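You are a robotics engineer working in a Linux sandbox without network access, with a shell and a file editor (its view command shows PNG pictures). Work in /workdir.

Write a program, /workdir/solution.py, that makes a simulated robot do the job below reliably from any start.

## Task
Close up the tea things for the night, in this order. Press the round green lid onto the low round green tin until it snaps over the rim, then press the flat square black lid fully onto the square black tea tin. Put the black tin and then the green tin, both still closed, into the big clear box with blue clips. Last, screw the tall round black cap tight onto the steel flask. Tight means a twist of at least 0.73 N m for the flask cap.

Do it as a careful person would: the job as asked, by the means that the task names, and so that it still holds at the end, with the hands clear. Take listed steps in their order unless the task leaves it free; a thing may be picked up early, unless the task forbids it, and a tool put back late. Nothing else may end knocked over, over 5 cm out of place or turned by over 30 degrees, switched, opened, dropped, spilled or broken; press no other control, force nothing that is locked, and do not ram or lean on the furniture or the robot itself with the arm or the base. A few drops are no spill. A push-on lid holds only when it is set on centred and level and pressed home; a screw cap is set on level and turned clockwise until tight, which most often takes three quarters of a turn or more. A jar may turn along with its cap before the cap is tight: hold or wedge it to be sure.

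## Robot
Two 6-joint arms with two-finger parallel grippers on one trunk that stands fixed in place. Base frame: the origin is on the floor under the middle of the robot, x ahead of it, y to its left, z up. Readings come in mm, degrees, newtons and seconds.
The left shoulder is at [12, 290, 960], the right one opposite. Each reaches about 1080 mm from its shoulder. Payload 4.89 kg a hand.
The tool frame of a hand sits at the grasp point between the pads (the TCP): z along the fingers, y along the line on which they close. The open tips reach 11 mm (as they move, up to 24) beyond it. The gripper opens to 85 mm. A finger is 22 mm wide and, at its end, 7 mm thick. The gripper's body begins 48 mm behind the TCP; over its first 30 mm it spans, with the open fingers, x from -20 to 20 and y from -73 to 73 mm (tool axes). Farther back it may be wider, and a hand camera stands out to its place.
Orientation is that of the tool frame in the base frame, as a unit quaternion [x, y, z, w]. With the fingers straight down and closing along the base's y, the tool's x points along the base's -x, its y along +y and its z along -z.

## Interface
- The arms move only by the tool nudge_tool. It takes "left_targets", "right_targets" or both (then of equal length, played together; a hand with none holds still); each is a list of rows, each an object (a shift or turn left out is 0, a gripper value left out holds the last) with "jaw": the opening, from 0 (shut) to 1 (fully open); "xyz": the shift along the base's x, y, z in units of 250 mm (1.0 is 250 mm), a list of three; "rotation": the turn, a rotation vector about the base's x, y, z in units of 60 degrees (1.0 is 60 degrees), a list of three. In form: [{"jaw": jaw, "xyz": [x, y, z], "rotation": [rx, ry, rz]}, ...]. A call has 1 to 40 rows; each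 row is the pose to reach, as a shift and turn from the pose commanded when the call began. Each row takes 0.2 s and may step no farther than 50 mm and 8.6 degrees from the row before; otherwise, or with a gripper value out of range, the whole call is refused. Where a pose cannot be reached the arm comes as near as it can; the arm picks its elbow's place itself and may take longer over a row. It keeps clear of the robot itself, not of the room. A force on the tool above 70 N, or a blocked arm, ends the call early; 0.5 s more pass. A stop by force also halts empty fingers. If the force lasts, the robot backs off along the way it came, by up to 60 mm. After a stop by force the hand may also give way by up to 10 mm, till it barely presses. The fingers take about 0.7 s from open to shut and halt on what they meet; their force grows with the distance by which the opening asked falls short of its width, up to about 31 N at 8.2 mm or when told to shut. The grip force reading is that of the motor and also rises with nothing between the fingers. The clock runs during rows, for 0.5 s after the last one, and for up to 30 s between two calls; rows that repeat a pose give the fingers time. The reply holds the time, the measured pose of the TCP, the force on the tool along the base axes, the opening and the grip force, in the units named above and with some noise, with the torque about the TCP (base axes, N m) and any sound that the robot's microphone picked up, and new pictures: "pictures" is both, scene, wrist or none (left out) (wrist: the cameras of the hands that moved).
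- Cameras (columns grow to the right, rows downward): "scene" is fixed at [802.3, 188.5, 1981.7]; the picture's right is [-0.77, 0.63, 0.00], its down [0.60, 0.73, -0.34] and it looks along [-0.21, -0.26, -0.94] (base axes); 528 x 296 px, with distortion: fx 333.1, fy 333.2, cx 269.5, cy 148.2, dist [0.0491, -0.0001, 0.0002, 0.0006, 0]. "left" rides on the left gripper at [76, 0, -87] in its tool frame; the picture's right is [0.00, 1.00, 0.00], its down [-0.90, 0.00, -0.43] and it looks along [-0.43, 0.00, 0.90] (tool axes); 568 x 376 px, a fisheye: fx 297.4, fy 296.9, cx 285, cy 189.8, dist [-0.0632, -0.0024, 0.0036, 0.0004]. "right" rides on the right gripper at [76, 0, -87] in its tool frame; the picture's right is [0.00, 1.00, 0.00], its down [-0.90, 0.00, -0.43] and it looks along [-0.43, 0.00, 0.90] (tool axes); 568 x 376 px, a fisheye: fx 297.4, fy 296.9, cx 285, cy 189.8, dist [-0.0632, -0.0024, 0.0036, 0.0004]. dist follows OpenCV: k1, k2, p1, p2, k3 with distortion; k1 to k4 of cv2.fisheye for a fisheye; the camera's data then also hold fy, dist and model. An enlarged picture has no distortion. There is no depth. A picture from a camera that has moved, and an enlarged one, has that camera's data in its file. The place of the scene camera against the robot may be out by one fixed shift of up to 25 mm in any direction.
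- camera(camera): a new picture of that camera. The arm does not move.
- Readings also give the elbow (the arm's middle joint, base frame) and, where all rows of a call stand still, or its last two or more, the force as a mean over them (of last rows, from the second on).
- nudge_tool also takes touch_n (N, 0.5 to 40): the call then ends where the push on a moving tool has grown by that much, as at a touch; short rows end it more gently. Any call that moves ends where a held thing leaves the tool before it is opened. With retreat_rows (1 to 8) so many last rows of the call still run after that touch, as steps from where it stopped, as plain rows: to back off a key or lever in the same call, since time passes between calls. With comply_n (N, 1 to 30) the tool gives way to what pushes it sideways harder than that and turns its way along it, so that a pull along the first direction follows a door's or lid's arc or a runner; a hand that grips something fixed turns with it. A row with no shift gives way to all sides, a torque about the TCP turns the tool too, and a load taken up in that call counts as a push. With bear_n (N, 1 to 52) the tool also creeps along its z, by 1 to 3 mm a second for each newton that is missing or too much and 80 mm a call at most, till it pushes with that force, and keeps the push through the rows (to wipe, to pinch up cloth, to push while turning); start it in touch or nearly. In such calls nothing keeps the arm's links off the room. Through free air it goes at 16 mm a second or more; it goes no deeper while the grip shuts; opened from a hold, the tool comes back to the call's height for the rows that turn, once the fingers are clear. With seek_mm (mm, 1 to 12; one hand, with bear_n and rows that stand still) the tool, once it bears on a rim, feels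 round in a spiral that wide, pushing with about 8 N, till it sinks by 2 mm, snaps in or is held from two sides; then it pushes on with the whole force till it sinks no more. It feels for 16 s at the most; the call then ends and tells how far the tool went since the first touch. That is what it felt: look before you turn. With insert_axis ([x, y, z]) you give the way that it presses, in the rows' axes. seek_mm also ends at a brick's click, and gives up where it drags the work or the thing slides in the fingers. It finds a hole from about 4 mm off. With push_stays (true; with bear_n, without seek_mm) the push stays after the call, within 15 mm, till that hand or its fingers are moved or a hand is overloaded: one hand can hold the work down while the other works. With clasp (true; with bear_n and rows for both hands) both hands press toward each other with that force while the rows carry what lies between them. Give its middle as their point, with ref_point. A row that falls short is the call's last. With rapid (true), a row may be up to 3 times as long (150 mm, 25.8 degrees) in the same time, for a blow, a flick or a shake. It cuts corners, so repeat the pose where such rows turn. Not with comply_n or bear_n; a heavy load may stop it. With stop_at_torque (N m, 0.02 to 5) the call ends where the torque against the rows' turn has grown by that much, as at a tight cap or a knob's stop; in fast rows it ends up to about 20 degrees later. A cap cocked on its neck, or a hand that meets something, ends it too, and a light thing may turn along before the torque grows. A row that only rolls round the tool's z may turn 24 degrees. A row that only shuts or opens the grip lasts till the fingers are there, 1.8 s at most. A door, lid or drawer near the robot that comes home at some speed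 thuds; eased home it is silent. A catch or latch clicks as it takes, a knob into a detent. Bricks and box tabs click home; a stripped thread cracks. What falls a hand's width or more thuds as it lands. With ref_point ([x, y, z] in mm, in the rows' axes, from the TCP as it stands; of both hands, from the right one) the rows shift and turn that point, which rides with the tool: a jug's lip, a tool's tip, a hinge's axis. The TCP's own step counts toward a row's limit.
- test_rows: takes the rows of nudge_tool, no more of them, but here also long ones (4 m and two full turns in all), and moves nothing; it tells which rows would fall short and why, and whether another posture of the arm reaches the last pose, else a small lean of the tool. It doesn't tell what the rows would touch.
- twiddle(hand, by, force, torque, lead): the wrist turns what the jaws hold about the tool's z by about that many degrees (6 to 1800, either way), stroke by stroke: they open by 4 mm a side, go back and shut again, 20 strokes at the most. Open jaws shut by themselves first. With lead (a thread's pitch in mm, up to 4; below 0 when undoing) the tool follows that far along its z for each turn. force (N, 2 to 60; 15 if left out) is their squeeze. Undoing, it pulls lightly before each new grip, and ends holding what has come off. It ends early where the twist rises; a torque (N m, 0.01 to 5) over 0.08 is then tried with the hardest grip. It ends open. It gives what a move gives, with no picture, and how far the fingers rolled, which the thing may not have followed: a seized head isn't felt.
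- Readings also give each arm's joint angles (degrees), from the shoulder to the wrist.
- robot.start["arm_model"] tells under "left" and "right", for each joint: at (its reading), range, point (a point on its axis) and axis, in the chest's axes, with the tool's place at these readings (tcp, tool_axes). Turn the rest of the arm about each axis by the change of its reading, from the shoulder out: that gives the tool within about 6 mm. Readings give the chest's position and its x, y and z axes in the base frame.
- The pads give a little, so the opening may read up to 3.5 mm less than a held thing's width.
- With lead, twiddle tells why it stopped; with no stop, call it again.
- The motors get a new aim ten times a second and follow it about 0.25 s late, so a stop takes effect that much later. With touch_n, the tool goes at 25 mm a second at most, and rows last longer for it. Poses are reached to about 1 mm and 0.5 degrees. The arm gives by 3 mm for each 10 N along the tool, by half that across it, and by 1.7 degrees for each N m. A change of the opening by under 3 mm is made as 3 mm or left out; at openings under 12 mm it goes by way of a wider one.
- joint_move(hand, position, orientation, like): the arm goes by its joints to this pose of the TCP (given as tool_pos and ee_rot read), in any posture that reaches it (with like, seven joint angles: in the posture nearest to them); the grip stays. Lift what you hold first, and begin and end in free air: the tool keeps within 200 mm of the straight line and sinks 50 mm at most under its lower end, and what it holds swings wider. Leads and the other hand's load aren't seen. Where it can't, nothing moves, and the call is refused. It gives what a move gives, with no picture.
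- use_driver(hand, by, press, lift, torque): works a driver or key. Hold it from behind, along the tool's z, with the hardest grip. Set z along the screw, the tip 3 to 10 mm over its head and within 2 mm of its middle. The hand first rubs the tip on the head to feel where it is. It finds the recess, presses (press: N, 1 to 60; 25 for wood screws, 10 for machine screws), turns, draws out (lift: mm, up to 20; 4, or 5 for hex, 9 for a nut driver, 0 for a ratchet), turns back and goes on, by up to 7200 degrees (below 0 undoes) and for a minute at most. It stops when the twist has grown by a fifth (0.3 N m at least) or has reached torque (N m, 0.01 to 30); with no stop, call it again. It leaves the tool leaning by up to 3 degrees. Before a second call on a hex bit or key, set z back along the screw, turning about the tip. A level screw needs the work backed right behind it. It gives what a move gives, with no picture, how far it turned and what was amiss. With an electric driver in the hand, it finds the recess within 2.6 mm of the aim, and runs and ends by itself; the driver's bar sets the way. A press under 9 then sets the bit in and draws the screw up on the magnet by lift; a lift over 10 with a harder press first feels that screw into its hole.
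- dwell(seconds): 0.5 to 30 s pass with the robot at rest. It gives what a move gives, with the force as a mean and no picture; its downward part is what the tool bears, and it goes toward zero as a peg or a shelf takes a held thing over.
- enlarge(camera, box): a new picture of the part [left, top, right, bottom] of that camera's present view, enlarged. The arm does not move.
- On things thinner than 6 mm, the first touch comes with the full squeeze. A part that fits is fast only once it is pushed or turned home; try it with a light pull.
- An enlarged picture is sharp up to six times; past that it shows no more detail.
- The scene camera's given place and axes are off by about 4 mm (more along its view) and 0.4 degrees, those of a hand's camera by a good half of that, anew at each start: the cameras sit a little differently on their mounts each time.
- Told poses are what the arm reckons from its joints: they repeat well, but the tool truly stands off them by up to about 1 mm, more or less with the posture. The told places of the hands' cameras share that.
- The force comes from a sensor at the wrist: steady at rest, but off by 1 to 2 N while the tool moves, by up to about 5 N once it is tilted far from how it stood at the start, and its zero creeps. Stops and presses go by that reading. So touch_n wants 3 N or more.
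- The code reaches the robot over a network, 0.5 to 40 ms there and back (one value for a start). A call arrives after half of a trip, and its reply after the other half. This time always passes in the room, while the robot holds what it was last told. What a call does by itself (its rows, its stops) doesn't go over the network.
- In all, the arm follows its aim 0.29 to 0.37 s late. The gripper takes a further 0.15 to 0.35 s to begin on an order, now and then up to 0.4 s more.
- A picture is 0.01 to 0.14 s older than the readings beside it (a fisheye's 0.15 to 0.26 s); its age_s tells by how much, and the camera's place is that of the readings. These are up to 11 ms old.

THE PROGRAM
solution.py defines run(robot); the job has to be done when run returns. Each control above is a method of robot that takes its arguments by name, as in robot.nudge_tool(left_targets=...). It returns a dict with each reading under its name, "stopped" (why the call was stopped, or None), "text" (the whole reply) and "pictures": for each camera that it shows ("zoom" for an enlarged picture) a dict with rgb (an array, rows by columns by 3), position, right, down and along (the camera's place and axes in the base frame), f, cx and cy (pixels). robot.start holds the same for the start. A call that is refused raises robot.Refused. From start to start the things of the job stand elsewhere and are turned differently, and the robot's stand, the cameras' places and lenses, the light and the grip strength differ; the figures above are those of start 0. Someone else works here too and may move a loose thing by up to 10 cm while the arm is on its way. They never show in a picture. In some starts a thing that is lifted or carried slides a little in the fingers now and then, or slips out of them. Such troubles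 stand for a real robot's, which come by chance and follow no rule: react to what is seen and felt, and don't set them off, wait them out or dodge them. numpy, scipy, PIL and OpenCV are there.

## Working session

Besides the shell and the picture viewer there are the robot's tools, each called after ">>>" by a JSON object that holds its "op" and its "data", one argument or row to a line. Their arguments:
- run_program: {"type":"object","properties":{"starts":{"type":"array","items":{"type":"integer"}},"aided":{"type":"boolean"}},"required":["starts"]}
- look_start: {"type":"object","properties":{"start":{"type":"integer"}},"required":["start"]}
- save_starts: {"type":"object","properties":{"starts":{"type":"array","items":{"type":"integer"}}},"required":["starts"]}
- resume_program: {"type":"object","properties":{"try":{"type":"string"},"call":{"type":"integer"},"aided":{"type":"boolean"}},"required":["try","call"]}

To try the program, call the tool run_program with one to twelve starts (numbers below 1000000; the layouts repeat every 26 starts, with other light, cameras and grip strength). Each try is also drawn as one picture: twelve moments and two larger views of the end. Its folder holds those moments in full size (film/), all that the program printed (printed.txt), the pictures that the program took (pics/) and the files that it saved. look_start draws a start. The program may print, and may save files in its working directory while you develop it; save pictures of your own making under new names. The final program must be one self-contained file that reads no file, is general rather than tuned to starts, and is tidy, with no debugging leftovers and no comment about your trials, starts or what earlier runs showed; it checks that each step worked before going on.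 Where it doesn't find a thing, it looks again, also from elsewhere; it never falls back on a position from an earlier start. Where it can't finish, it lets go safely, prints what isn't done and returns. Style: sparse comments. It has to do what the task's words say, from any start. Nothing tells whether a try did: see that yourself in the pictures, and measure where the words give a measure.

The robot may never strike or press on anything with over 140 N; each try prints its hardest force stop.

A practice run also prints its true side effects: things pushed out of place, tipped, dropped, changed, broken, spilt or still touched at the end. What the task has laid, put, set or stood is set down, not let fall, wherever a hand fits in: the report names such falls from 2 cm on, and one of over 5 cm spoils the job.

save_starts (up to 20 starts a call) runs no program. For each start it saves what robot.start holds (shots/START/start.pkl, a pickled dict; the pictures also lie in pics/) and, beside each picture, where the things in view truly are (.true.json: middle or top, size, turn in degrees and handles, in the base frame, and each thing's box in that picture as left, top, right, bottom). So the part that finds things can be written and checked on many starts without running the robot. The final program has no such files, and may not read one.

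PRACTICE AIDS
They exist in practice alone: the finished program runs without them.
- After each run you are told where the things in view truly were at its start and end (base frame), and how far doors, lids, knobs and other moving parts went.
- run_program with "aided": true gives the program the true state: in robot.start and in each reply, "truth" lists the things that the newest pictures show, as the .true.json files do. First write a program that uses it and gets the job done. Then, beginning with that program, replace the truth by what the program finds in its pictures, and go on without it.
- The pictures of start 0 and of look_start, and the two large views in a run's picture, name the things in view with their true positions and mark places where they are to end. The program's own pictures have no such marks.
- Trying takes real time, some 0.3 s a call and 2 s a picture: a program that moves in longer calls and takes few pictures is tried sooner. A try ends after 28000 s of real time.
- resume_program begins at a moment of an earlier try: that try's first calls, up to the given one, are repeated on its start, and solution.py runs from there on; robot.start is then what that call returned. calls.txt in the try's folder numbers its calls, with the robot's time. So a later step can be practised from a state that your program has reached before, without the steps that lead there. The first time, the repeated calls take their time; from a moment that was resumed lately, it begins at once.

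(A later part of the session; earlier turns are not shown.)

```bash
cd /workdir; cat src/00_head.py src/10_things.py src/50_plans.py
```

```text
"""Close the two tea tins, put them into the clip box, and screw the cap onto the flask."""
import copy
import math
from collections import namedtuple
from dataclasses import dataclass, replace
from itertools import product

import cv2
import numpy as np
from scipy.ndimage import gaussian_filter1d
from scipy.optimize import least_squares
from scipy.spatial import ConvexHull
from scipy.spatial.transform import Rotation

HANDS = ("left", "right")
UP = np.array([0.0, 0.0, 1.0])
BENCH = 850.0
BOX_FLOOR = BENCH + 3.7
OPEN = 85.0
RNG = np.random.default_rng(0)


class Trouble(Exception):
    """A step did not go as planned."""


def other(hand):
    return HANDS[hand == "left"]


def wrap(angle, period=360.0):
    return (angle + period / 2) % period - period / 2


def turn2(angle):
    c, s = math.cos(math.radians(angle)), math.sin(math.radians(angle))
    return np.array([[c, -s], [s, c]])


# ---------------------------------------------------------------- things

@dataclass(frozen=True)
class Shape:
    """An upright prism with a rounded rectangle for its outline (mm)."""
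    half_x: float
    half_y: float
    corner: float
    height: float

    @property
    def round(self):
        return self.corner >= self.half_x

    def outline(self, count):
        """Evenly spaced points of the outline, and their outward normals."""
        a, b, c = self.half_x - self.corner, self.half_y - self.corner, self.corner
        angle = np.radians(np.concatenate([np.linspace(q, q + 90, 31) for q in (0, 90, 180, 270)] + [[360]]))
        centre = np.repeat([[a, b], [-a, b], [-a, -b], [a, -b], [a, b]], [31, 31, 31, 31, 1], axis=0)
        points = centre + c * np.c_[np.cos(angle), np.sin(angle)]
        run = np.r_[0, np.cumsum(np.linalg.norm(np.diff(points, axis=0), axis=1) + 1e-9)]
        at = (np.arange(count) + 0.5) / count * run[-1]
        angle = np.interp(at, run, angle)
        points = np.c_[np.interp(at, run, points[:, 0]), np.interp(at, run, points[:, 1])]
        return points, np.c_[np.cos(angle), np.sin(angle)]

    def distance(self, x, y):
        x, y = np.abs(x) - self.half_x + self.corner, np.abs(y) - self.half_y + self.corner
        return np.hypot(np.maximum(x, 0), np.maximum(y, 0)) + np.minimum(np.maximum(x, y), 0) - self.corner


def disc(diameter, height):
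    return Shape(diameter / 2, diameter / 2, diameter / 2, height)


def square(side, corner, height):
    return Shape(side / 2, side / 2, corner, height)


@dataclass(frozen=True)
class Kind:
    body: Shape         # what a finger meets
    rim: Shape          # the top edge that a camera sees, at its height
    colour: str
    hem: Shape = None   # a cover's lower edge, or the inner edge of the box's rim
    depth: float = 0.0  # how far below the top the fingertips grip


KINDS = {
    "green lid": Kind(disc(79, 13), disc(77.1, 12.3), "green", disc(76.6, -0.7), 11),
    "green tin": Kind(disc(72, 44), disc(71.1, 43.6), "green"),
    "closed green tin": Kind(disc(79, 48), disc(77.1, 47.2), "green", disc(76.6, 34.2), 22),
    "black lid": Kind(square(82, 14, 18), square(74.8, 14.8, 17.4), "black", square(77.3, 15.5, 1.1), 16),
    "black tin": Kind(square(74, 12, 113), square(70.6, 13.9, 112.4), "hollow"),
    "closed black tin": Kind(square(82, 14, 116), square(74.8, 14.8, 115.8), "black", square(77.3, 15.5, 99.5), 26),
    "cap": Kind(disc(75, 46), disc(74.8, 44.4), "black", disc(75, 0), 27),
    "flask": Kind(disc(78, 280), disc(47.2, 279), "black"),
    "closed flask": Kind(disc(78, 307), disc(74.8, 305.4), "black", disc(75, 261), 27),
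    "box": Kind(Shape(170, 118, 35, 100), Shape(165, 112.8, 39, 89.5), "clear", Shape(157, 104.7, 34, 89.5)),
}
COVERS = {"green tin": "green lid", "black tin": "black lid", "flask": "cap"}
BOX_INSIDE = Shape(135, 85, 25, 0)
BOX_FLARE = 0.15


@dataclass(frozen=True)
class Thing:
    kind: str
    x: float
    y: float
    yaw: float = 0.0
    foot: float = BENCH

    @property
    def body(self):
        return KINDS[self.kind].body

    @property
    def rim(self):
        return KINDS[self.kind].rim

    @property
    def xy(self):
        return np.array([self.x, self.y])

    @property
    def top(self):
        return self.foot + self.body.height

    @property
    def rim_middle(self):
        return np.array([self.x, self.y, self.foot + self.rim.height])

    def local(self, xy):
        return (xy - self.xy) @ turn2(self.yaw)

    def at(self, xy, **changes):
        return replace(self, x=float(xy[0]), y=float(xy[1]), **changes)

    def beside(self, points):
        """How far the points are from the thing's walls, sideways."""
        return self.body.distance(*np.moveaxis(self.local(points[..., :2]), -1, 0))

    def distance(self, points):
        side, above = self.beside(points), points[..., 2] - self.top
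        return np.hypot(np.maximum(side, 0), np.maximum(above, 0)) + np.minimum(np.maximum(side, above), 0)

    def hull(self, above=-np.inf):
        """Points on the surface."""
        ring = self.body.outline(24)[0] @ turn2(self.yaw).T + self.xy
        levels = np.linspace(max(self.foot, above), self.top, 2 + int(self.body.height // 60))
        return np.concatenate([np.c_[ring, np.full(len(ring), z)] for z in levels])


class OpenBox(Thing):
    """The box as a hand meets it from inside."""

    def beside(self, points):
        inside = BOX_INSIDE.distance(*np.moveaxis(self.local(points[..., :2]), -1, 0))
        rise = np.clip(points[..., 2], BOX_FLOOR, self.top) - BOX_FLOOR
        return np.maximum(super().beside(points), BOX_FLARE * rise - inside)


# ---------------------------------------------------------------- plans

PARKED = {hand: make_pose((np.array([300, 560, 0]) * mirror(hand))[:2], 1250) for hand in HANDS}
PITCHES = (0, 12, -12, 24, -24, 36, -36)
SIDE_RUN_UP, FLASK_GRIP = 90.0, 195.0
SHUT_TIP, TURN_RISE = 24.0, 65.0
Capping = namedtuple("Capping", "carrier holder flask_spot cap_spot")


def closed(thing):
    return replace(thing, kind="closed " + thing.kind)


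def seat(vessel, cover):
    """A vessel's cover as it sits when it is home."""
    return replace(vessel, kind=cover, foot=closed(vessel).top - KINDS[cover].body.height)


def yaws(thing):
    return np.arange(0, 360, 15.0) if thing.body.round else thing.yaw + np.arange(0, 360, 90.0)


def grips(thing, pitch):
    """The poses that hold a thing from above."""
    slant = math.radians(pitch)
    z = thing.top - KINDS[thing.kind].depth + 11 * (math.cos(slant) + abs(math.sin(slant)))
    return np.array([make_pose(thing.xy, z, spin, pitch) for spin in yaws(thing)])


def presses(thing, pitch):
    """The poses that put the shut fingertips on the middle of a thing's top."""
    poses = np.array([make_pose(thing.xy, thing.top, spin, pitch) for spin in range(0, 360, 15)])
    poses[:, :3] -= rotation(poses).apply([11 * np.sign(pitch), 0, SHUT_TIP])
    return poses


def side_grips(flask):
    return np.array([make_pose(flask.xy - 2 * turn2(spin)[:, 0], flask.foot + FLASK_GRIP, spin, 76)
                     for spin in np.arange(-90, 91, 7.5)])


def stroke_limits(hand, xy):
    """The highest and the lowest spin that the wrist can comfortably take here."""
    middle = middle_spin(hand, xy)
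    return middle + 158, middle - 158


class Hold:
    """A thing in a hand: its axes and the middle of its rim, in tool axes."""

    def __init__(self, name, thing, pose):
        self.name, self.origin = name, thing
        back = rotation(pose).inv()
        self.turn = back.as_matrix() @ turn3(thing.yaw)
        self.middle = back.apply(thing.rim_middle - pose[:3]) * [1, 0, 1]
        self.as_gripped = self.turn, self.middle

    def hull(self):
        return Thing(self.origin.kind, 0, 0, 0, -self.origin.rim.height).hull() @ self.turn.T + self.middle

    def thing(self, pose):
        """Where the thing is with the hand at this pose."""
        middle, axes = pose[:3] + rotation(pose).apply(self.middle), rotation(pose).as_matrix() @ self.turn
        yaw = math.degrees(math.atan2(axes[1, 0], axes[0, 0]))
        return self.origin.at(middle, yaw=yaw, foot=middle[2] - self.origin.rim.height)

    def placings(self, goal):
        """The poses that stand the thing level at the goal."""
        turns = [Rotation.from_matrix(turn3(yaw) @ self.turn.T) for yaw in yaws(goal)]
        return np.array([pose_of(goal.rim_middle - turn.apply(self.middle), turn) for turn in turns])


class World:
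    """Where the things are believed to be, and how the arms can get at them."""

    def __init__(self):
        self.things, self.fence, self.work_area = {}, None, None

    def mark_out(self):
        """Bound the part of the bench that is known to be bare. Its edge may lie just before the nearest thing."""
        places = [thing.xy for thing in self.things.values()]
        front = min(x for x, _ in places)
        sides = ConvexHull(places + [(front - 1, y) for _, y in places]).equations - [0, 0, 30]
        self.work_area = np.r_[sides, [[-1, 0, front + 10]]]
        self.fence = ConvexHull(places + [(0, 700), (0, -700)]).equations

    def changed(self, name, thing):
        world = copy.copy(self)
        world.things = {**self.things, name: thing}
        return world

    def space(self, hand, other_pose=None, load=None, without=(), target=None, open_box=False):
        things = [OpenBox(**vars(thing)) if open_box and name == "box" else thing
                  for name, thing in self.things.items() if name not in without]
        return Space(hand, things, self.fence, PARKED[other(hand)] if other_pose is None else other_pose, load, target)

    def access(self, hand, poses, thing, without, other_pose=None, near=None):
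        """The easiest of the poses at a thing, and the room that it leaves."""
        space = self.space(hand, other_pose, without=without, target=thing, open_box=True)
        return space.easiest(poses, SIDE_RUN_UP if poses[0, 4] > 60 else self.run_up(thing) + 35, near)

    def run_up(self, thing):
        """How far a thing has to rise to be clear of what it stands in or on."""
        around = [t for t in self.things.values() if t.beside(thing.xy) < 0 and t.kind != thing.kind]
        return 15 + max([0] + [t.top - thing.foot for t in around])

    def carry(self, name, goal, onto=None):
        """The best (room, hand, pitch) for taking a thing to a goal in one grip."""
        thing, best, best_merit = self.things[name], (-np.inf, None, 0), -np.inf
        slant_cost = 1.5 if thing.body.height < 20 else 0.4  # slanted pads catch little of a flat lid
        for pitch in PITCHES:
            for hand in HANDS:
                room = self.access(hand, grips(thing, pitch), thing, [name])[0]
                if room >= LEAST_ROOM:
                    room = min(room, self.access(hand, grips(goal, pitch), goal, [name, onto])[0])
                stretch = max(np.linalg.norm(t.xy - shoulder(hand)) for t in (thing, goal))
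                merit = room - slant_cost * abs(pitch) - 0.004 * stretch
                if room >= LEAST_ROOM and merit > best_merit:
                    best, best_merit = (room, hand, pitch), merit
        return best

    def free_spots(self, name, margin):
        """Bare places on the bench among the things, the nearest first."""
        thing = self.things[name]
        grid = np.mgrid[300:1000:20, -400:600:20].reshape(2, -1).T.astype(float)
        free = (grid @ self.work_area[:, :2].T + self.work_area[:, 2]).max(1) < 0
        for neighbour in self.things.keys() - {name}:
            free &= self.things[neighbour].beside(grid) > thing.body.half_x + margin
        return [thing.at(xy, foot=BENCH) for xy in sorted(grid[free], key=lambda xy: np.linalg.norm(xy - thing.xy))]

    def elsewhere(self, name, serves):
        """The nearest place for a thing such that the world then `serves`, or None."""
        return next((spot for spot in self.free_spots(name, 50)[::3] if serves(self.changed(name, spot))), None)

    def in_reach(self, thing, without):
        return any(self.access(hand, grips(thing, pitch), thing, without)[0] >= FAIR_ROOM
                   for pitch in PITCHES for hand in HANDS)

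    def flask_access(self, hand):
        flask = self.things["flask"]
        return self.access(hand, side_grips(flask), flask, ["flask"])

    def relay(self, name, goal, onto=None):
        """A place to set a thing down on its way to a goal that no single grip serves."""
        best, best_merit = None, -np.inf
        detour = [(np.linalg.norm(spot.xy - self.things[name].xy) + np.linalg.norm(spot.xy - goal.xy), spot)
                  for spot in self.free_spots(name, 45)]
        for length, spot in sorted(detour, key=lambda pair: pair[0])[:180:2]:
            if AMPLE_ROOM - 0.05 * length < best_merit:
                break
            second, _, pitch = self.changed(name, spot).carry(name, goal, onto)
            if second >= LEAST_ROOM:
                first, _, first_pitch = self.carry(name, spot)
                merit = (first + second) / 2 - 0.4 * (abs(pitch) + abs(first_pitch)) - 0.05 * length
                if merit > best_merit:
                    best, best_merit = spot, merit
        return best

    def turnover(self, name, hands=HANDS):
        """The best (room, hand, grip, rest) for swinging an upturned lid about the pads until it stands
        on its edge and leans over."""
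        lid, options = self.things[name], []
        off_centre, pitch, height = (4, 54, 42) if lid.body.round else (20, 59, 54)
        for hand in hands:
            space = self.space(hand, without=[name])
            for grip in grips(lid, -57):
                xy = lid.xy + off_centre * turn2(grip[3])[:, 0]
                grip = unwound(hand, np.r_[xy, grip[2:]])
                rest = make_pose(xy, BENCH + height, grip[3], pitch)
                way = sampled([raised(pose, dz) for pose in (grip, rest) for dz in (TURN_RISE, 0, TURN_RISE)])
                options.append((space.gaps(way).min(), hand, grip, rest))
        return max(options, key=lambda option: option[0])

    def turning_room(self, holder):
        """The room for one hand to hold the flask while the other turns its cap, and the holder's grip."""
        flask, turner = self.things["flask"], other(holder)
        spins = np.linspace(*stroke_limits(turner, flask.xy), 12)
        turning = np.array([make_pose(flask.xy, flask.foot + z, spin) for z in (290, 372) for spin in spins])
        if not arm_links(turner, turning)[0].all():
            return -np.inf, None
        room, grip = self.flask_access(holder)
        return min(room, self.space(turner, grip, without=["flask"]).gaps(turning).min()), grip

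    def capping(self, carriers, holders=HANDS):
        """The best plan for capping the flask. Moving the flask far, passing it to the other hand and
        moving the cap aside all count against a plan."""
        flask, best, best_merit = self.things["flask"], None, -np.inf

        def cap_room(world):
            cap = world.things.get("cap")
            world = world.changed("flask", spot)
            return world.access(other(holder), grips(cap, 0), cap, ["cap"], grip)[0] if cap else AMPLE_ROOM

        for carrier, holder in sorted(product(carriers, holders), key=lambda pair: pair[0] != pair[1]):
            at_home = self.flask_access(carrier)[0]
            for spot in [flask] + self.free_spots("flask", 50) if at_home >= LEAST_ROOM else []:
                cost = 0.04 * np.linalg.norm(spot.xy - flask.xy) + 30 * (carrier != holder)
                if at_home - cost < best_merit:
                    break
                staged = self.changed("flask", spot)
                room, grip = staged.turning_room(holder)
                if room >= LEAST_ROOM and carrier != holder:
                    room = min(room, staged.flask_access(carrier)[0])
                if room < LEAST_ROOM:
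                    continue
                room, at_cap, aside = min(room, at_home), cap_room(self), None
                merit = min(room, at_cap) - cost if at_cap >= LEAST_ROOM else room - cost - 60
                if merit > best_merit and at_cap < LEAST_ROOM:
                    aside = self.elsewhere("cap", lambda world: cap_room(world) >= FAIR_ROOM)
                if merit > best_merit and (at_cap >= LEAST_ROOM or aside):
                    best, best_merit = Capping(carrier, holder, spot, aside), merit
        if best is None:
            raise Trouble("there is no place where both hands get at the flask")
        return best

    def viewpoint(self, space, name, near, scale=1.0, high=False, hold=None):
        """A pose near `near` from which the hand's camera has a clear view of a thing's rim. The thing
        shows `high` in the picture if that is asked for, or if what the hand holds fills the rest."""
        thing, high = self.things[name], high or hold is not None
        turns = np.array([[0, 0, 0, near[3] + spin, pitch, 0] for spin in range(-180, 180, 15)
                          for pitch in (*PITCHES, 48, -48)], float)
        ways = rotation(turns)
        tipped = 0 if hold is None else np.degrees(np.arccos(np.minimum(ways.apply(hold.turn[:, 2])[:, 2], 1)))
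        others = [t for n, t in self.things.items() if n != name and t.top > thing.top]
        best, best_cost = None, np.inf
        for farther in (1.0, 1.25, 1.6):
            if name == "box":
                depth, aside = math.sqrt(scale) * farther * (360 if high else 290), 0.2 if high else 0.33
            else:
                depth, aside = scale * farther * (187 if high else 165), 0.1 if high else 0.3
            sight = np.array([-aside * depth, 0, depth])
            poses = turns + np.c_[thing.rim_middle - ways.apply(LENS + sight), np.zeros((len(turns), 3))]
            poses = np.array([unwound(space.hand, pose) for pose in poses])
            rays = -ways.apply(sight)
            slant = np.degrees(np.arccos(rays[:, 2] / np.linalg.norm(sight)))
            gaps = space.gaps(poses, bench=True)
            cost = np.maximum(slant - 20, 0) + 2 * np.maximum(AMPLE_ROOM + 5 - gaps, 0) + 40 * (farther - 1)
            cost += 0.05 * leg_length(poses, near) + np.maximum(tipped - 13, 0)
            for neighbour in others:
                line = thing.rim_middle + rays[:, None] * np.array([0.1, 0.3, 0.5, 0.7])[:, None]
                cost += np.maximum(35 - neighbour.distance(line).min(1), 0)
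            cost[gaps < 10] = np.inf
            if cost.min() < best_cost:
                best, best_cost = poses[cost.argmin()], cost.min()
        if best is None:
            raise Trouble(f"there is no place from which to look at the {name}")
        return best

    def box_spot(self, name, floor):
        """Where a tin goes in the box, in the box's axes."""
        body, box = KINDS[name].body, self.things["box"]
        grid = np.mgrid[-120:121:4, -60:61:3].reshape(2, -1).T.astype(float)
        fits = BOX_INSIDE.distance(*np.moveaxis(grid[:, None] + body.outline(24)[0], -1, 0)).max(1) < -2
        for neighbour in self.things.keys() - {name, "box"}:
            fits &= self.things[neighbour].beside(box.xy + grid @ turn2(box.yaw).T) > body.half_x + 13
        places = sorted(grid[fits], key=lambda place: floor.cost(place, body))
        for least in (FAIR_ROOM, LEAST_ROOM):
            for place in places[:500]:
                goal = self.in_box(name, place)
                if any(self.access(hand, grips(goal, 0), goal, [name])[0] >= least for hand in HANDS):
                    return place
        raise Trouble(f"there is no room in the box for the {name}")

    def boxed(self, thing):
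        """Whether a thing is within the box's walls."""
        return "box" in self.things and BOX_INSIDE.distance(*self.things["box"].local(thing.xy)) < -15

    def in_box(self, name, offset):
        box = self.things["box"]
        return Thing("closed " + name, *(box.xy + turn2(box.yaw) @ offset), box.yaw, BOX_FLOOR)
```

```bash
cd /workdir; cat src/20_arm.py src/30_robot.py
```

```text
# ---------------------------------------------------------------- arm geometry
# A pose is (x, y, z, spin, pitch, lean): fingers down, leant about x, pitched about y, spun about z.

FINGERS_DOWN = Rotation.from_quat([0, 1, 0, 0])
SHOULDER = np.array([60.0, 420.0, 960.0])
UPPER_ARM, FOREARM, WRIST_SIDE, WRIST, TOOL = 425.0, 392.0, 134.0, 100.0, 242.0
JOINT_LOW = np.array([-100, -60, 14, -55, 25, -168])
JOINT_HIGH = np.array([100, 105, 150, 262, 144, 168])
LEAST_ROOM, FAIR_ROOM, AMPLE_ROOM = 4.0, 9.0, 25.0


def mirror(hand):
    return np.array([1.0, 1.0 if hand == "left" else -1.0, 1.0])


def make_pose(xy, z, spin=0.0, pitch=0.0, lean=0.0):
    return np.array([xy[0], xy[1], z, spin, pitch, lean], float)


def raised(pose, dz):
    return pose + [0, 0, dz, 0, 0, 0]


def backed(poses, distance):
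    """Drawn back from a grip: upward, or level where the hand grips from the side."""
    spin, level = np.radians(poses[..., 3]), poses[..., 4] > 60
    shift = np.stack([-np.cos(spin) * level, -np.sin(spin) * level, ~level], -1)
    return poses + np.concatenate([distance * shift, 0 * shift], -1)


def rotation(pose):
    return Rotation.from_euler("ZYX", pose[..., 3:] * [1, -1, 1], degrees=True) * FINGERS_DOWN


def pose_of(position, rot):
    return np.r_[position, (rot * FINGERS_DOWN.inv()).as_euler("ZYX", degrees=True) * [1, -1, 1]]


def shoulder(hand):
    return (SHOULDER * mirror(hand))[:2]


def middle_spin(hand, xy):
    """The spin at which the last joint is in the middle of its range."""
    dx, dy = xy - shoulder(hand)
    sideways = math.asin(WRIST_SIDE / max(math.hypot(dx, dy), 2 * WRIST_SIDE))
    return math.degrees(math.atan2(dy, dx) + mirror(hand)[1] * sideways)


def unwound(hand, pose):
    """The same pose, its spin counted the way that the last joint has to turn to it."""
    middle = middle_spin(hand, pose[:2])
    return np.r_[pose[:3], middle + wrap(pose[3] - middle), pose[4:]]


def tip_reach(opening):
    return 11 + 13 * math.sqrt(max(0.0, 1 - (opening / OPEN) ** 2))


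def hand_balls(opening):
    """Balls (x, y, z, radius) that cover the hand, in tool axes: those of the fingers, and the rest."""
    h, tip = opening / 2, tip_reach(opening)
    fingers = [(x, s * (h + out), tip - back, r) for s in (-1, 1) for x in (-7, 7)
               for out, back, r in ((4, 4, 4.5), (4, 13, 5), (7, 24, 7), (9, 35, 9))]
    rest = [(x, s * y, z, 16) for s in (-1, 1) for x in (-7, 7)
            for y, z in ((h + 20, tip - 50), (h / 2 + 41, tip - 70), (58, -82))]
    rest += [(0, y, -68, 21) for y in (-22, 0, 22)]
    rest += [(0, 0, -125, 46), (0, 0, -160, 46), (-42, 0, -101, 30), (82, 0, -98, 27), (55, 0, -112, 20)]
    return np.array(fingers, float), np.array(rest, float)


def arm_links(hand, poses):
    """For each pose: whether the arm reaches it, the tool's axes, and balls that cover the arm."""
    m = mirror(hand)
    axes = rotation(poses).as_matrix()
    along, across = axes[:, :, 2] * m, axes[:, :, 0] * m
    wrist3 = poses[:, :3] * m - TOOL * along - SHOULDER
    span = np.hypot(wrist3[:, 0], wrist3[:, 1])
    azimuth = np.arctan2(wrist3[:, 1], wrist3[:, 0]) + np.arcsin(np.minimum(WRIST_SIDE / span, 1))
    out = np.c_[np.cos(azimuth), np.sin(azimuth), 0 * azimuth]
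    side = np.c_[-out[:, 1], out[:, 0], out[:, 2]]
    link = np.cross(along, side)
    sine = np.linalg.norm(link, axis=1) + 1e-9
    link /= sine[:, None]
    wrist2 = wrist3 - WRIST * link
    a, b = (wrist2 * out).sum(1), wrist2[:, 2]
    bend = np.arccos(np.clip((a * a + b * b - UPPER_ARM ** 2 - FOREARM ** 2) / (2 * UPPER_ARM * FOREARM), -1, 1))
    lift = np.arctan2(a, b) - np.arctan2(FOREARM * np.sin(bend), UPPER_ARM + FOREARM * np.cos(bend))
    nod = np.arctan2(link[:, 2], (link * out).sum(1)) + lift + bend
    roll = np.arctan2((np.cross(link, across) * along).sum(1), -(link * across).sum(1))
    joints = np.degrees(np.c_[-azimuth, lift, bend, nod, np.arctan2(sine, -(side * along).sum(1)), roll])
    reached = ((joints > JOINT_LOW) & (joints < JOINT_HIGH)).all(1) & (span > 260)
    elbow = UPPER_ARM * (np.sin(lift)[:, None] * out + np.cos(lift)[:, None] * UP)
    wrist1 = wrist2 + WRIST_SIDE * side
    limbs = [(-138 * side, elbow - 138 * side, 6, 70), (elbow - 150 * side, elbow + 10 * side, 3, 72),
             (elbow - 7 * side, wrist1 - 7 * side, 10, 54), (wrist1 + 22 * side, wrist2, 5, 54),
             (wrist2 - 25 * link, wrist3, 4, 54), (wrist3 - 35 * along, wrist3 + 50 * along, 3, 52)]
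    centres = np.stack([p + (q - p) * t for p, q, count, _ in limbs for t in np.linspace(0, 1, count)], 1)
    radii = np.concatenate([np.full(count, float(r)) for _, _, count, r in limbs])
    return reached, axes, (centres + SHOULDER) * m, radii


def robot_balls(hand, poses, balls):
    reached, axes, centres, radii = arm_links(hand, poses)
    tool = poses[:, None, :3] + balls[:, :3] @ axes.transpose(0, 2, 1)
    return reached, np.concatenate([tool, centres], 1), np.r_[balls[:, 3], radii]


def sampled(corners, step=20.0):
    """Poses along straight legs, about a step apart; a degree counts as 3 mm."""
    poses = [corners[0][None]]
    for a, b in zip(corners, corners[1:]):
        count = max(1, math.ceil(leg_length(a, b) / step))
        poses.append(a + (b - a) * np.arange(1, count + 1)[:, None] / count)
    return np.concatenate(poses)


def leg_length(a, b):
    return np.linalg.norm((b - a) * [1, 1, 1, 3, 3, 3], axis=-1)


class Space:
    """The room as one arm meets it. Well beyond the `fence` the bench counts as full of tall things."""

    def __init__(self, hand, things, fence, other_pose, load=None, target=None):
        self.hand, self.things, self.fence, self.target = hand, list(things), fence, target
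        fingers, rest = hand_balls(OPEN)
        carried = np.zeros((0, 4)) if load is None else np.c_[load, np.zeros(len(load))]
        self.balls = np.concatenate([fingers, carried, rest])
        self.touching, self.in_hand = len(fingers) + len(carried), len(self.balls)
        _, centres, radii = robot_balls(other(hand), other_pose[None], rest)
        self.other = centres[0], radii

    def gaps(self, poses, bench=False):
        """The least gap at each pose (-inf out of reach). The fingers and their load may touch the
        target, and the bench too unless `bench` is set."""
        poses = np.atleast_2d(poses)
        reached, centres, radii = robot_balls(self.hand, poses, self.balls)
        gap = centres[..., 2] - BENCH
        if not bench:
            gap[:, :self.touching] = np.inf
        if self.fence is not None:
            beyond = (centres[..., :2] @ self.fence[:, :2].T + self.fence[:, 2]).max(2)
            gap = np.minimum(gap, np.maximum(200 - beyond, centres[..., 2] - BENCH - 320))
        for thing in self.things:
            gap = np.minimum(gap, thing.distance(centres))
        if self.target is not None:
            gap[:, self.in_hand - 5:] = np.minimum(gap, self.target.distance(centres))[:, self.in_hand - 5:]
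        gap = (gap - radii).min(1)
        theirs, their_radii = self.other
        ours, our_radii = centres[:, radii > 8], radii[radii > 8]
        apart = (ours ** 2).sum(2)[..., None] - 2 * ours @ theirs.T + (theirs ** 2).sum(1)
        gap = np.minimum(gap, (np.sqrt(np.abs(apart)) - their_radii - our_radii[:, None]).min((1, 2)) - 10)
        return np.where(reached, gap, -np.inf)

    def easiest(self, poses, run_up, near=None):
        """Of these poses, each entered straight from `run_up` away, the one with most room: (room, pose)."""
        poses = np.array([unwound(self.hand, pose) for pose in poses])
        way = [poses, raised(poses, 22), backed(poses, run_up / 2), backed(poses, run_up)]
        room = np.minimum(np.min([self.gaps(stage) for stage in way], 0), AMPLE_ROOM)
        spin = middle_spin(self.hand, poses[0, :2]) if near is None else near[3]
        best = np.argmax(room - 0.03 * np.abs(poses[:, 3] - spin) - 20 * (room < LEAST_ROOM))
        return room[best], poses[best]


Way = namedtuple("Way", "cost corners")


class Router:
    """Finds a short, clear way between two poses. Legs grow from both ends, at first upward and toward
    the shoulder and then at random, until two of them can be joined."""

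    def __init__(self, space, start, goal, climb_cost):
        self.space, self.climb_cost = space, climb_cost
        self.ends = np.array([unwound(space.hand, start), unwound(space.hand, goal)])
        self.end_gaps = space.gaps(self.ends, bench=True)
        self.low, self.high = sorted(self.ends[:, 2])

    def length(self, a, b):
        climb = np.abs(np.maximum(a[..., 2], self.high) - np.maximum(b[..., 2], self.high))
        return leg_length(a, b) + 15 + self.climb_cost * climb / 2

    def cost(self, a, b):
        """A leg's length, and more where it passes close to something. Near the ends it may be as close as they are."""
        poses = sampled([a, b])[1:]
        gaps = self.space.gaps(poses, bench=True)
        need = (self.end_gaps - 1 + 0.06 * leg_length(poses[:, None], self.ends)).min(1)
        if (gaps < np.clip(need, -40, 12)).any():
            return np.inf
        return self.length(a, b) + 0.08 * (np.clip(28 - gaps, 0, 40) ** 2).sum()

    def plain_steps(self, tree):
        pose = tree[0].corners[0]
        inward = shoulder(self.space.hand) - pose[:2]
        for z in self.low + np.array([25, 50, 90, 140, 200, 270, 340]):
            for pull in (0, 120) if z > pose[2] else ():
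                yield tree[0], np.r_[pose[:2] + pull * inward / np.linalg.norm(inward), z, pose[3:]]

    def random_steps(self, tree):
        lures = [*self.ends, PARKED[self.space.hand]]
        for _ in range(60):
            way, span = tree[RNG.integers(len(tree))], RNG.choice([15, 40, 100])
            share = np.repeat(RNG.choice([0, 0, 0.3, 0.6, 1], 4), [2, 1, 1, 2])
            step = way.corners[-1] + share * (RNG.choice(lures) - way.corners[-1])
            step += span * RNG.normal([0, 0, 0.5, 0, 0, 0], [1, 1, 1, 0.2, 0, 0])
            yield way, raised(step, max(self.low - step[2], 0))

    def find(self):
        """The corners of the way, or None."""
        outward, inward = trees = [[Way(0.0, [end])] for end in self.ends]
        best, tried = Way(np.inf, None), set()
        for growth in range(12 if self.end_gaps[1] > -np.inf else 0):
            for tree in trees:
                for way, step in self.random_steps(tree) if growth else self.plain_steps(tree):
                    longer = Way(way.cost + self.cost(way.corners[-1], step), way.corners + [step])
                    if longer.cost < best.cost:
                        tree.append(longer)
            tips = [np.array([way.corners[-1] for way in tree]) for tree in trees]
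            so_far = np.add.outer(*([way.cost for way in tree] for tree in trees))
            bounds = so_far + self.length(tips[0][:, None], tips[1])
            pairs = zip(*np.unravel_index(bounds.argsort(None), bounds.shape))
            for i, j in [pair for pair in pairs if pair not in tried][:250]:
                tried.add((i, j))
                if bounds[i, j] < best.cost and (cost := so_far[i, j] + self.cost(tips[0][i], tips[1][j])) < best.cost:
                    best = Way(cost, outward[i].corners + inward[j].corners[::-1])
            if best.cost < self.length(*self.ends) + 250 or best.corners and growth >= 2:
                break
        return best.corners


# ---------------------------------------------------------------- the robot's calls

class Body:
    """Sends motions and keeps the newest readings."""

    def __init__(self, robot):
        self.robot = robot
        self.readings = dict(robot.start)
        self.snaps = 0
        self.aim = {hand: self.pose(hand) for hand in HANDS}

    def call(self, name, **args):
        try:
            reply = getattr(self.robot, name)(**args)
        except self.robot.Refused as refusal:
            raise Trouble(f"{name} was refused: {refusal}") from refusal
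        self.readings.update(reply)
        self.snaps += "heard: snap" in reply["text"]
        return reply

    def pose(self, hand):
        rot = Rotation.from_quat(self.readings[f"{hand}_ee_rot"])
        return unwound(hand, pose_of(self.readings[f"{hand}_tool_pos"], rot))

    def width(self, hand):
        return self.readings[f"{hand}_grip_width"]

    def play(self, hand, poses, jaw=None, **options):
        """One call through the poses."""
        origin, back = self.aim[hand][:3], rotation(self.aim[hand]).inv()
        rows = [{"xyz": ((pose[:3] - origin) / 250).tolist(),
                 "rotation": ((rotation(pose) * back).as_rotvec(degrees=True) / 60).tolist(),
                 **({} if jaw is None else {"jaw": jaw})} for pose in poses]
        reply = self.call("nudge_tool", **{f"{hand}_targets": rows}, **options)
        self.aim[hand] = self.pose(hand) if reply["stopped"] or "bear_n" in options else unwound(hand, poses[-1])
        return reply

    def follow(self, hand, corners, step=36.0, **options):
        """Go along straight legs, easing into and out of each."""
        poses, at = [], self.aim[hand]
        for corner in corners:
            corner = unwound(hand, corner)
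            d = corner - at
            steps = max(np.linalg.norm(d[:3]) / step, np.abs(d[3:]).sum() / min(8.0, step / 4))
            speeds = np.r_[0.4, np.ones(max(0, math.ceil(steps - 0.8))), 0.4]
            poses += [at + d * t for t in np.cumsum(speeds) / speeds.sum()]
            at = corner
        poses += [at, at]
        while poses:
            count = min(len(poses), 40)
            swing = np.abs(np.array(poses[:count])[:, 3:] - self.aim[hand][3:]).sum(1)
            count = max(1, int((np.maximum.accumulate(swing) < 170).sum()))
            reply = self.play(hand, poses[:count], **options)
            if reply["stopped"]:
                raise Trouble(f"the {hand} arm was {reply['stopped']}")
            poses = poses[count:]
        if np.linalg.norm(self.pose(hand)[:3] - at[:3]) > 8:
            self.aim[hand] = self.pose(hand)
            raise Trouble(f"the {hand} arm fell short")

    def settle(self, hand, pose, within=0.35):
        """Trim the aim until the measured pose is the wanted one."""
        for _ in range(4):
            now = self.pose(hand)
            shift, turn = pose[:3] - now[:3], rotation(pose) * rotation(now).inv()
            if np.linalg.norm(shift[:2]) < within and math.degrees(turn.magnitude()) < 1.5 * within:
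                break
            aim = self.aim[hand]
            self.play(hand, [pose_of(aim[:3] + 0.8 * shift, turn ** 0.8 * rotation(aim))] * 2)

    def feel(self, hand, shift, force, step=4.0):
        """Move straight until the push has grown by `force`; tells whether it did."""
        count = min(40, max(1, math.ceil(np.linalg.norm(shift) / step)))
        poses = [self.aim[hand] + np.r_[shift, 0, 0, 0] * (i + 1) / count for i in range(count)]
        stopped = self.play(hand, poses, touch_n=force)["stopped"]
        if stopped and "left the tool" in stopped:
            raise Trouble(f"the {hand} arm was {stopped}")
        return bool(stopped)

    def jaws(self, hand, opening):
        self.play(hand, [self.aim[hand]] * 3, jaw=opening / OPEN)
        return self.width(hand)

    def weight(self, hand):
        return -self.call("dwell", seconds=0.5)[f"{hand}_mean force"][2]
```

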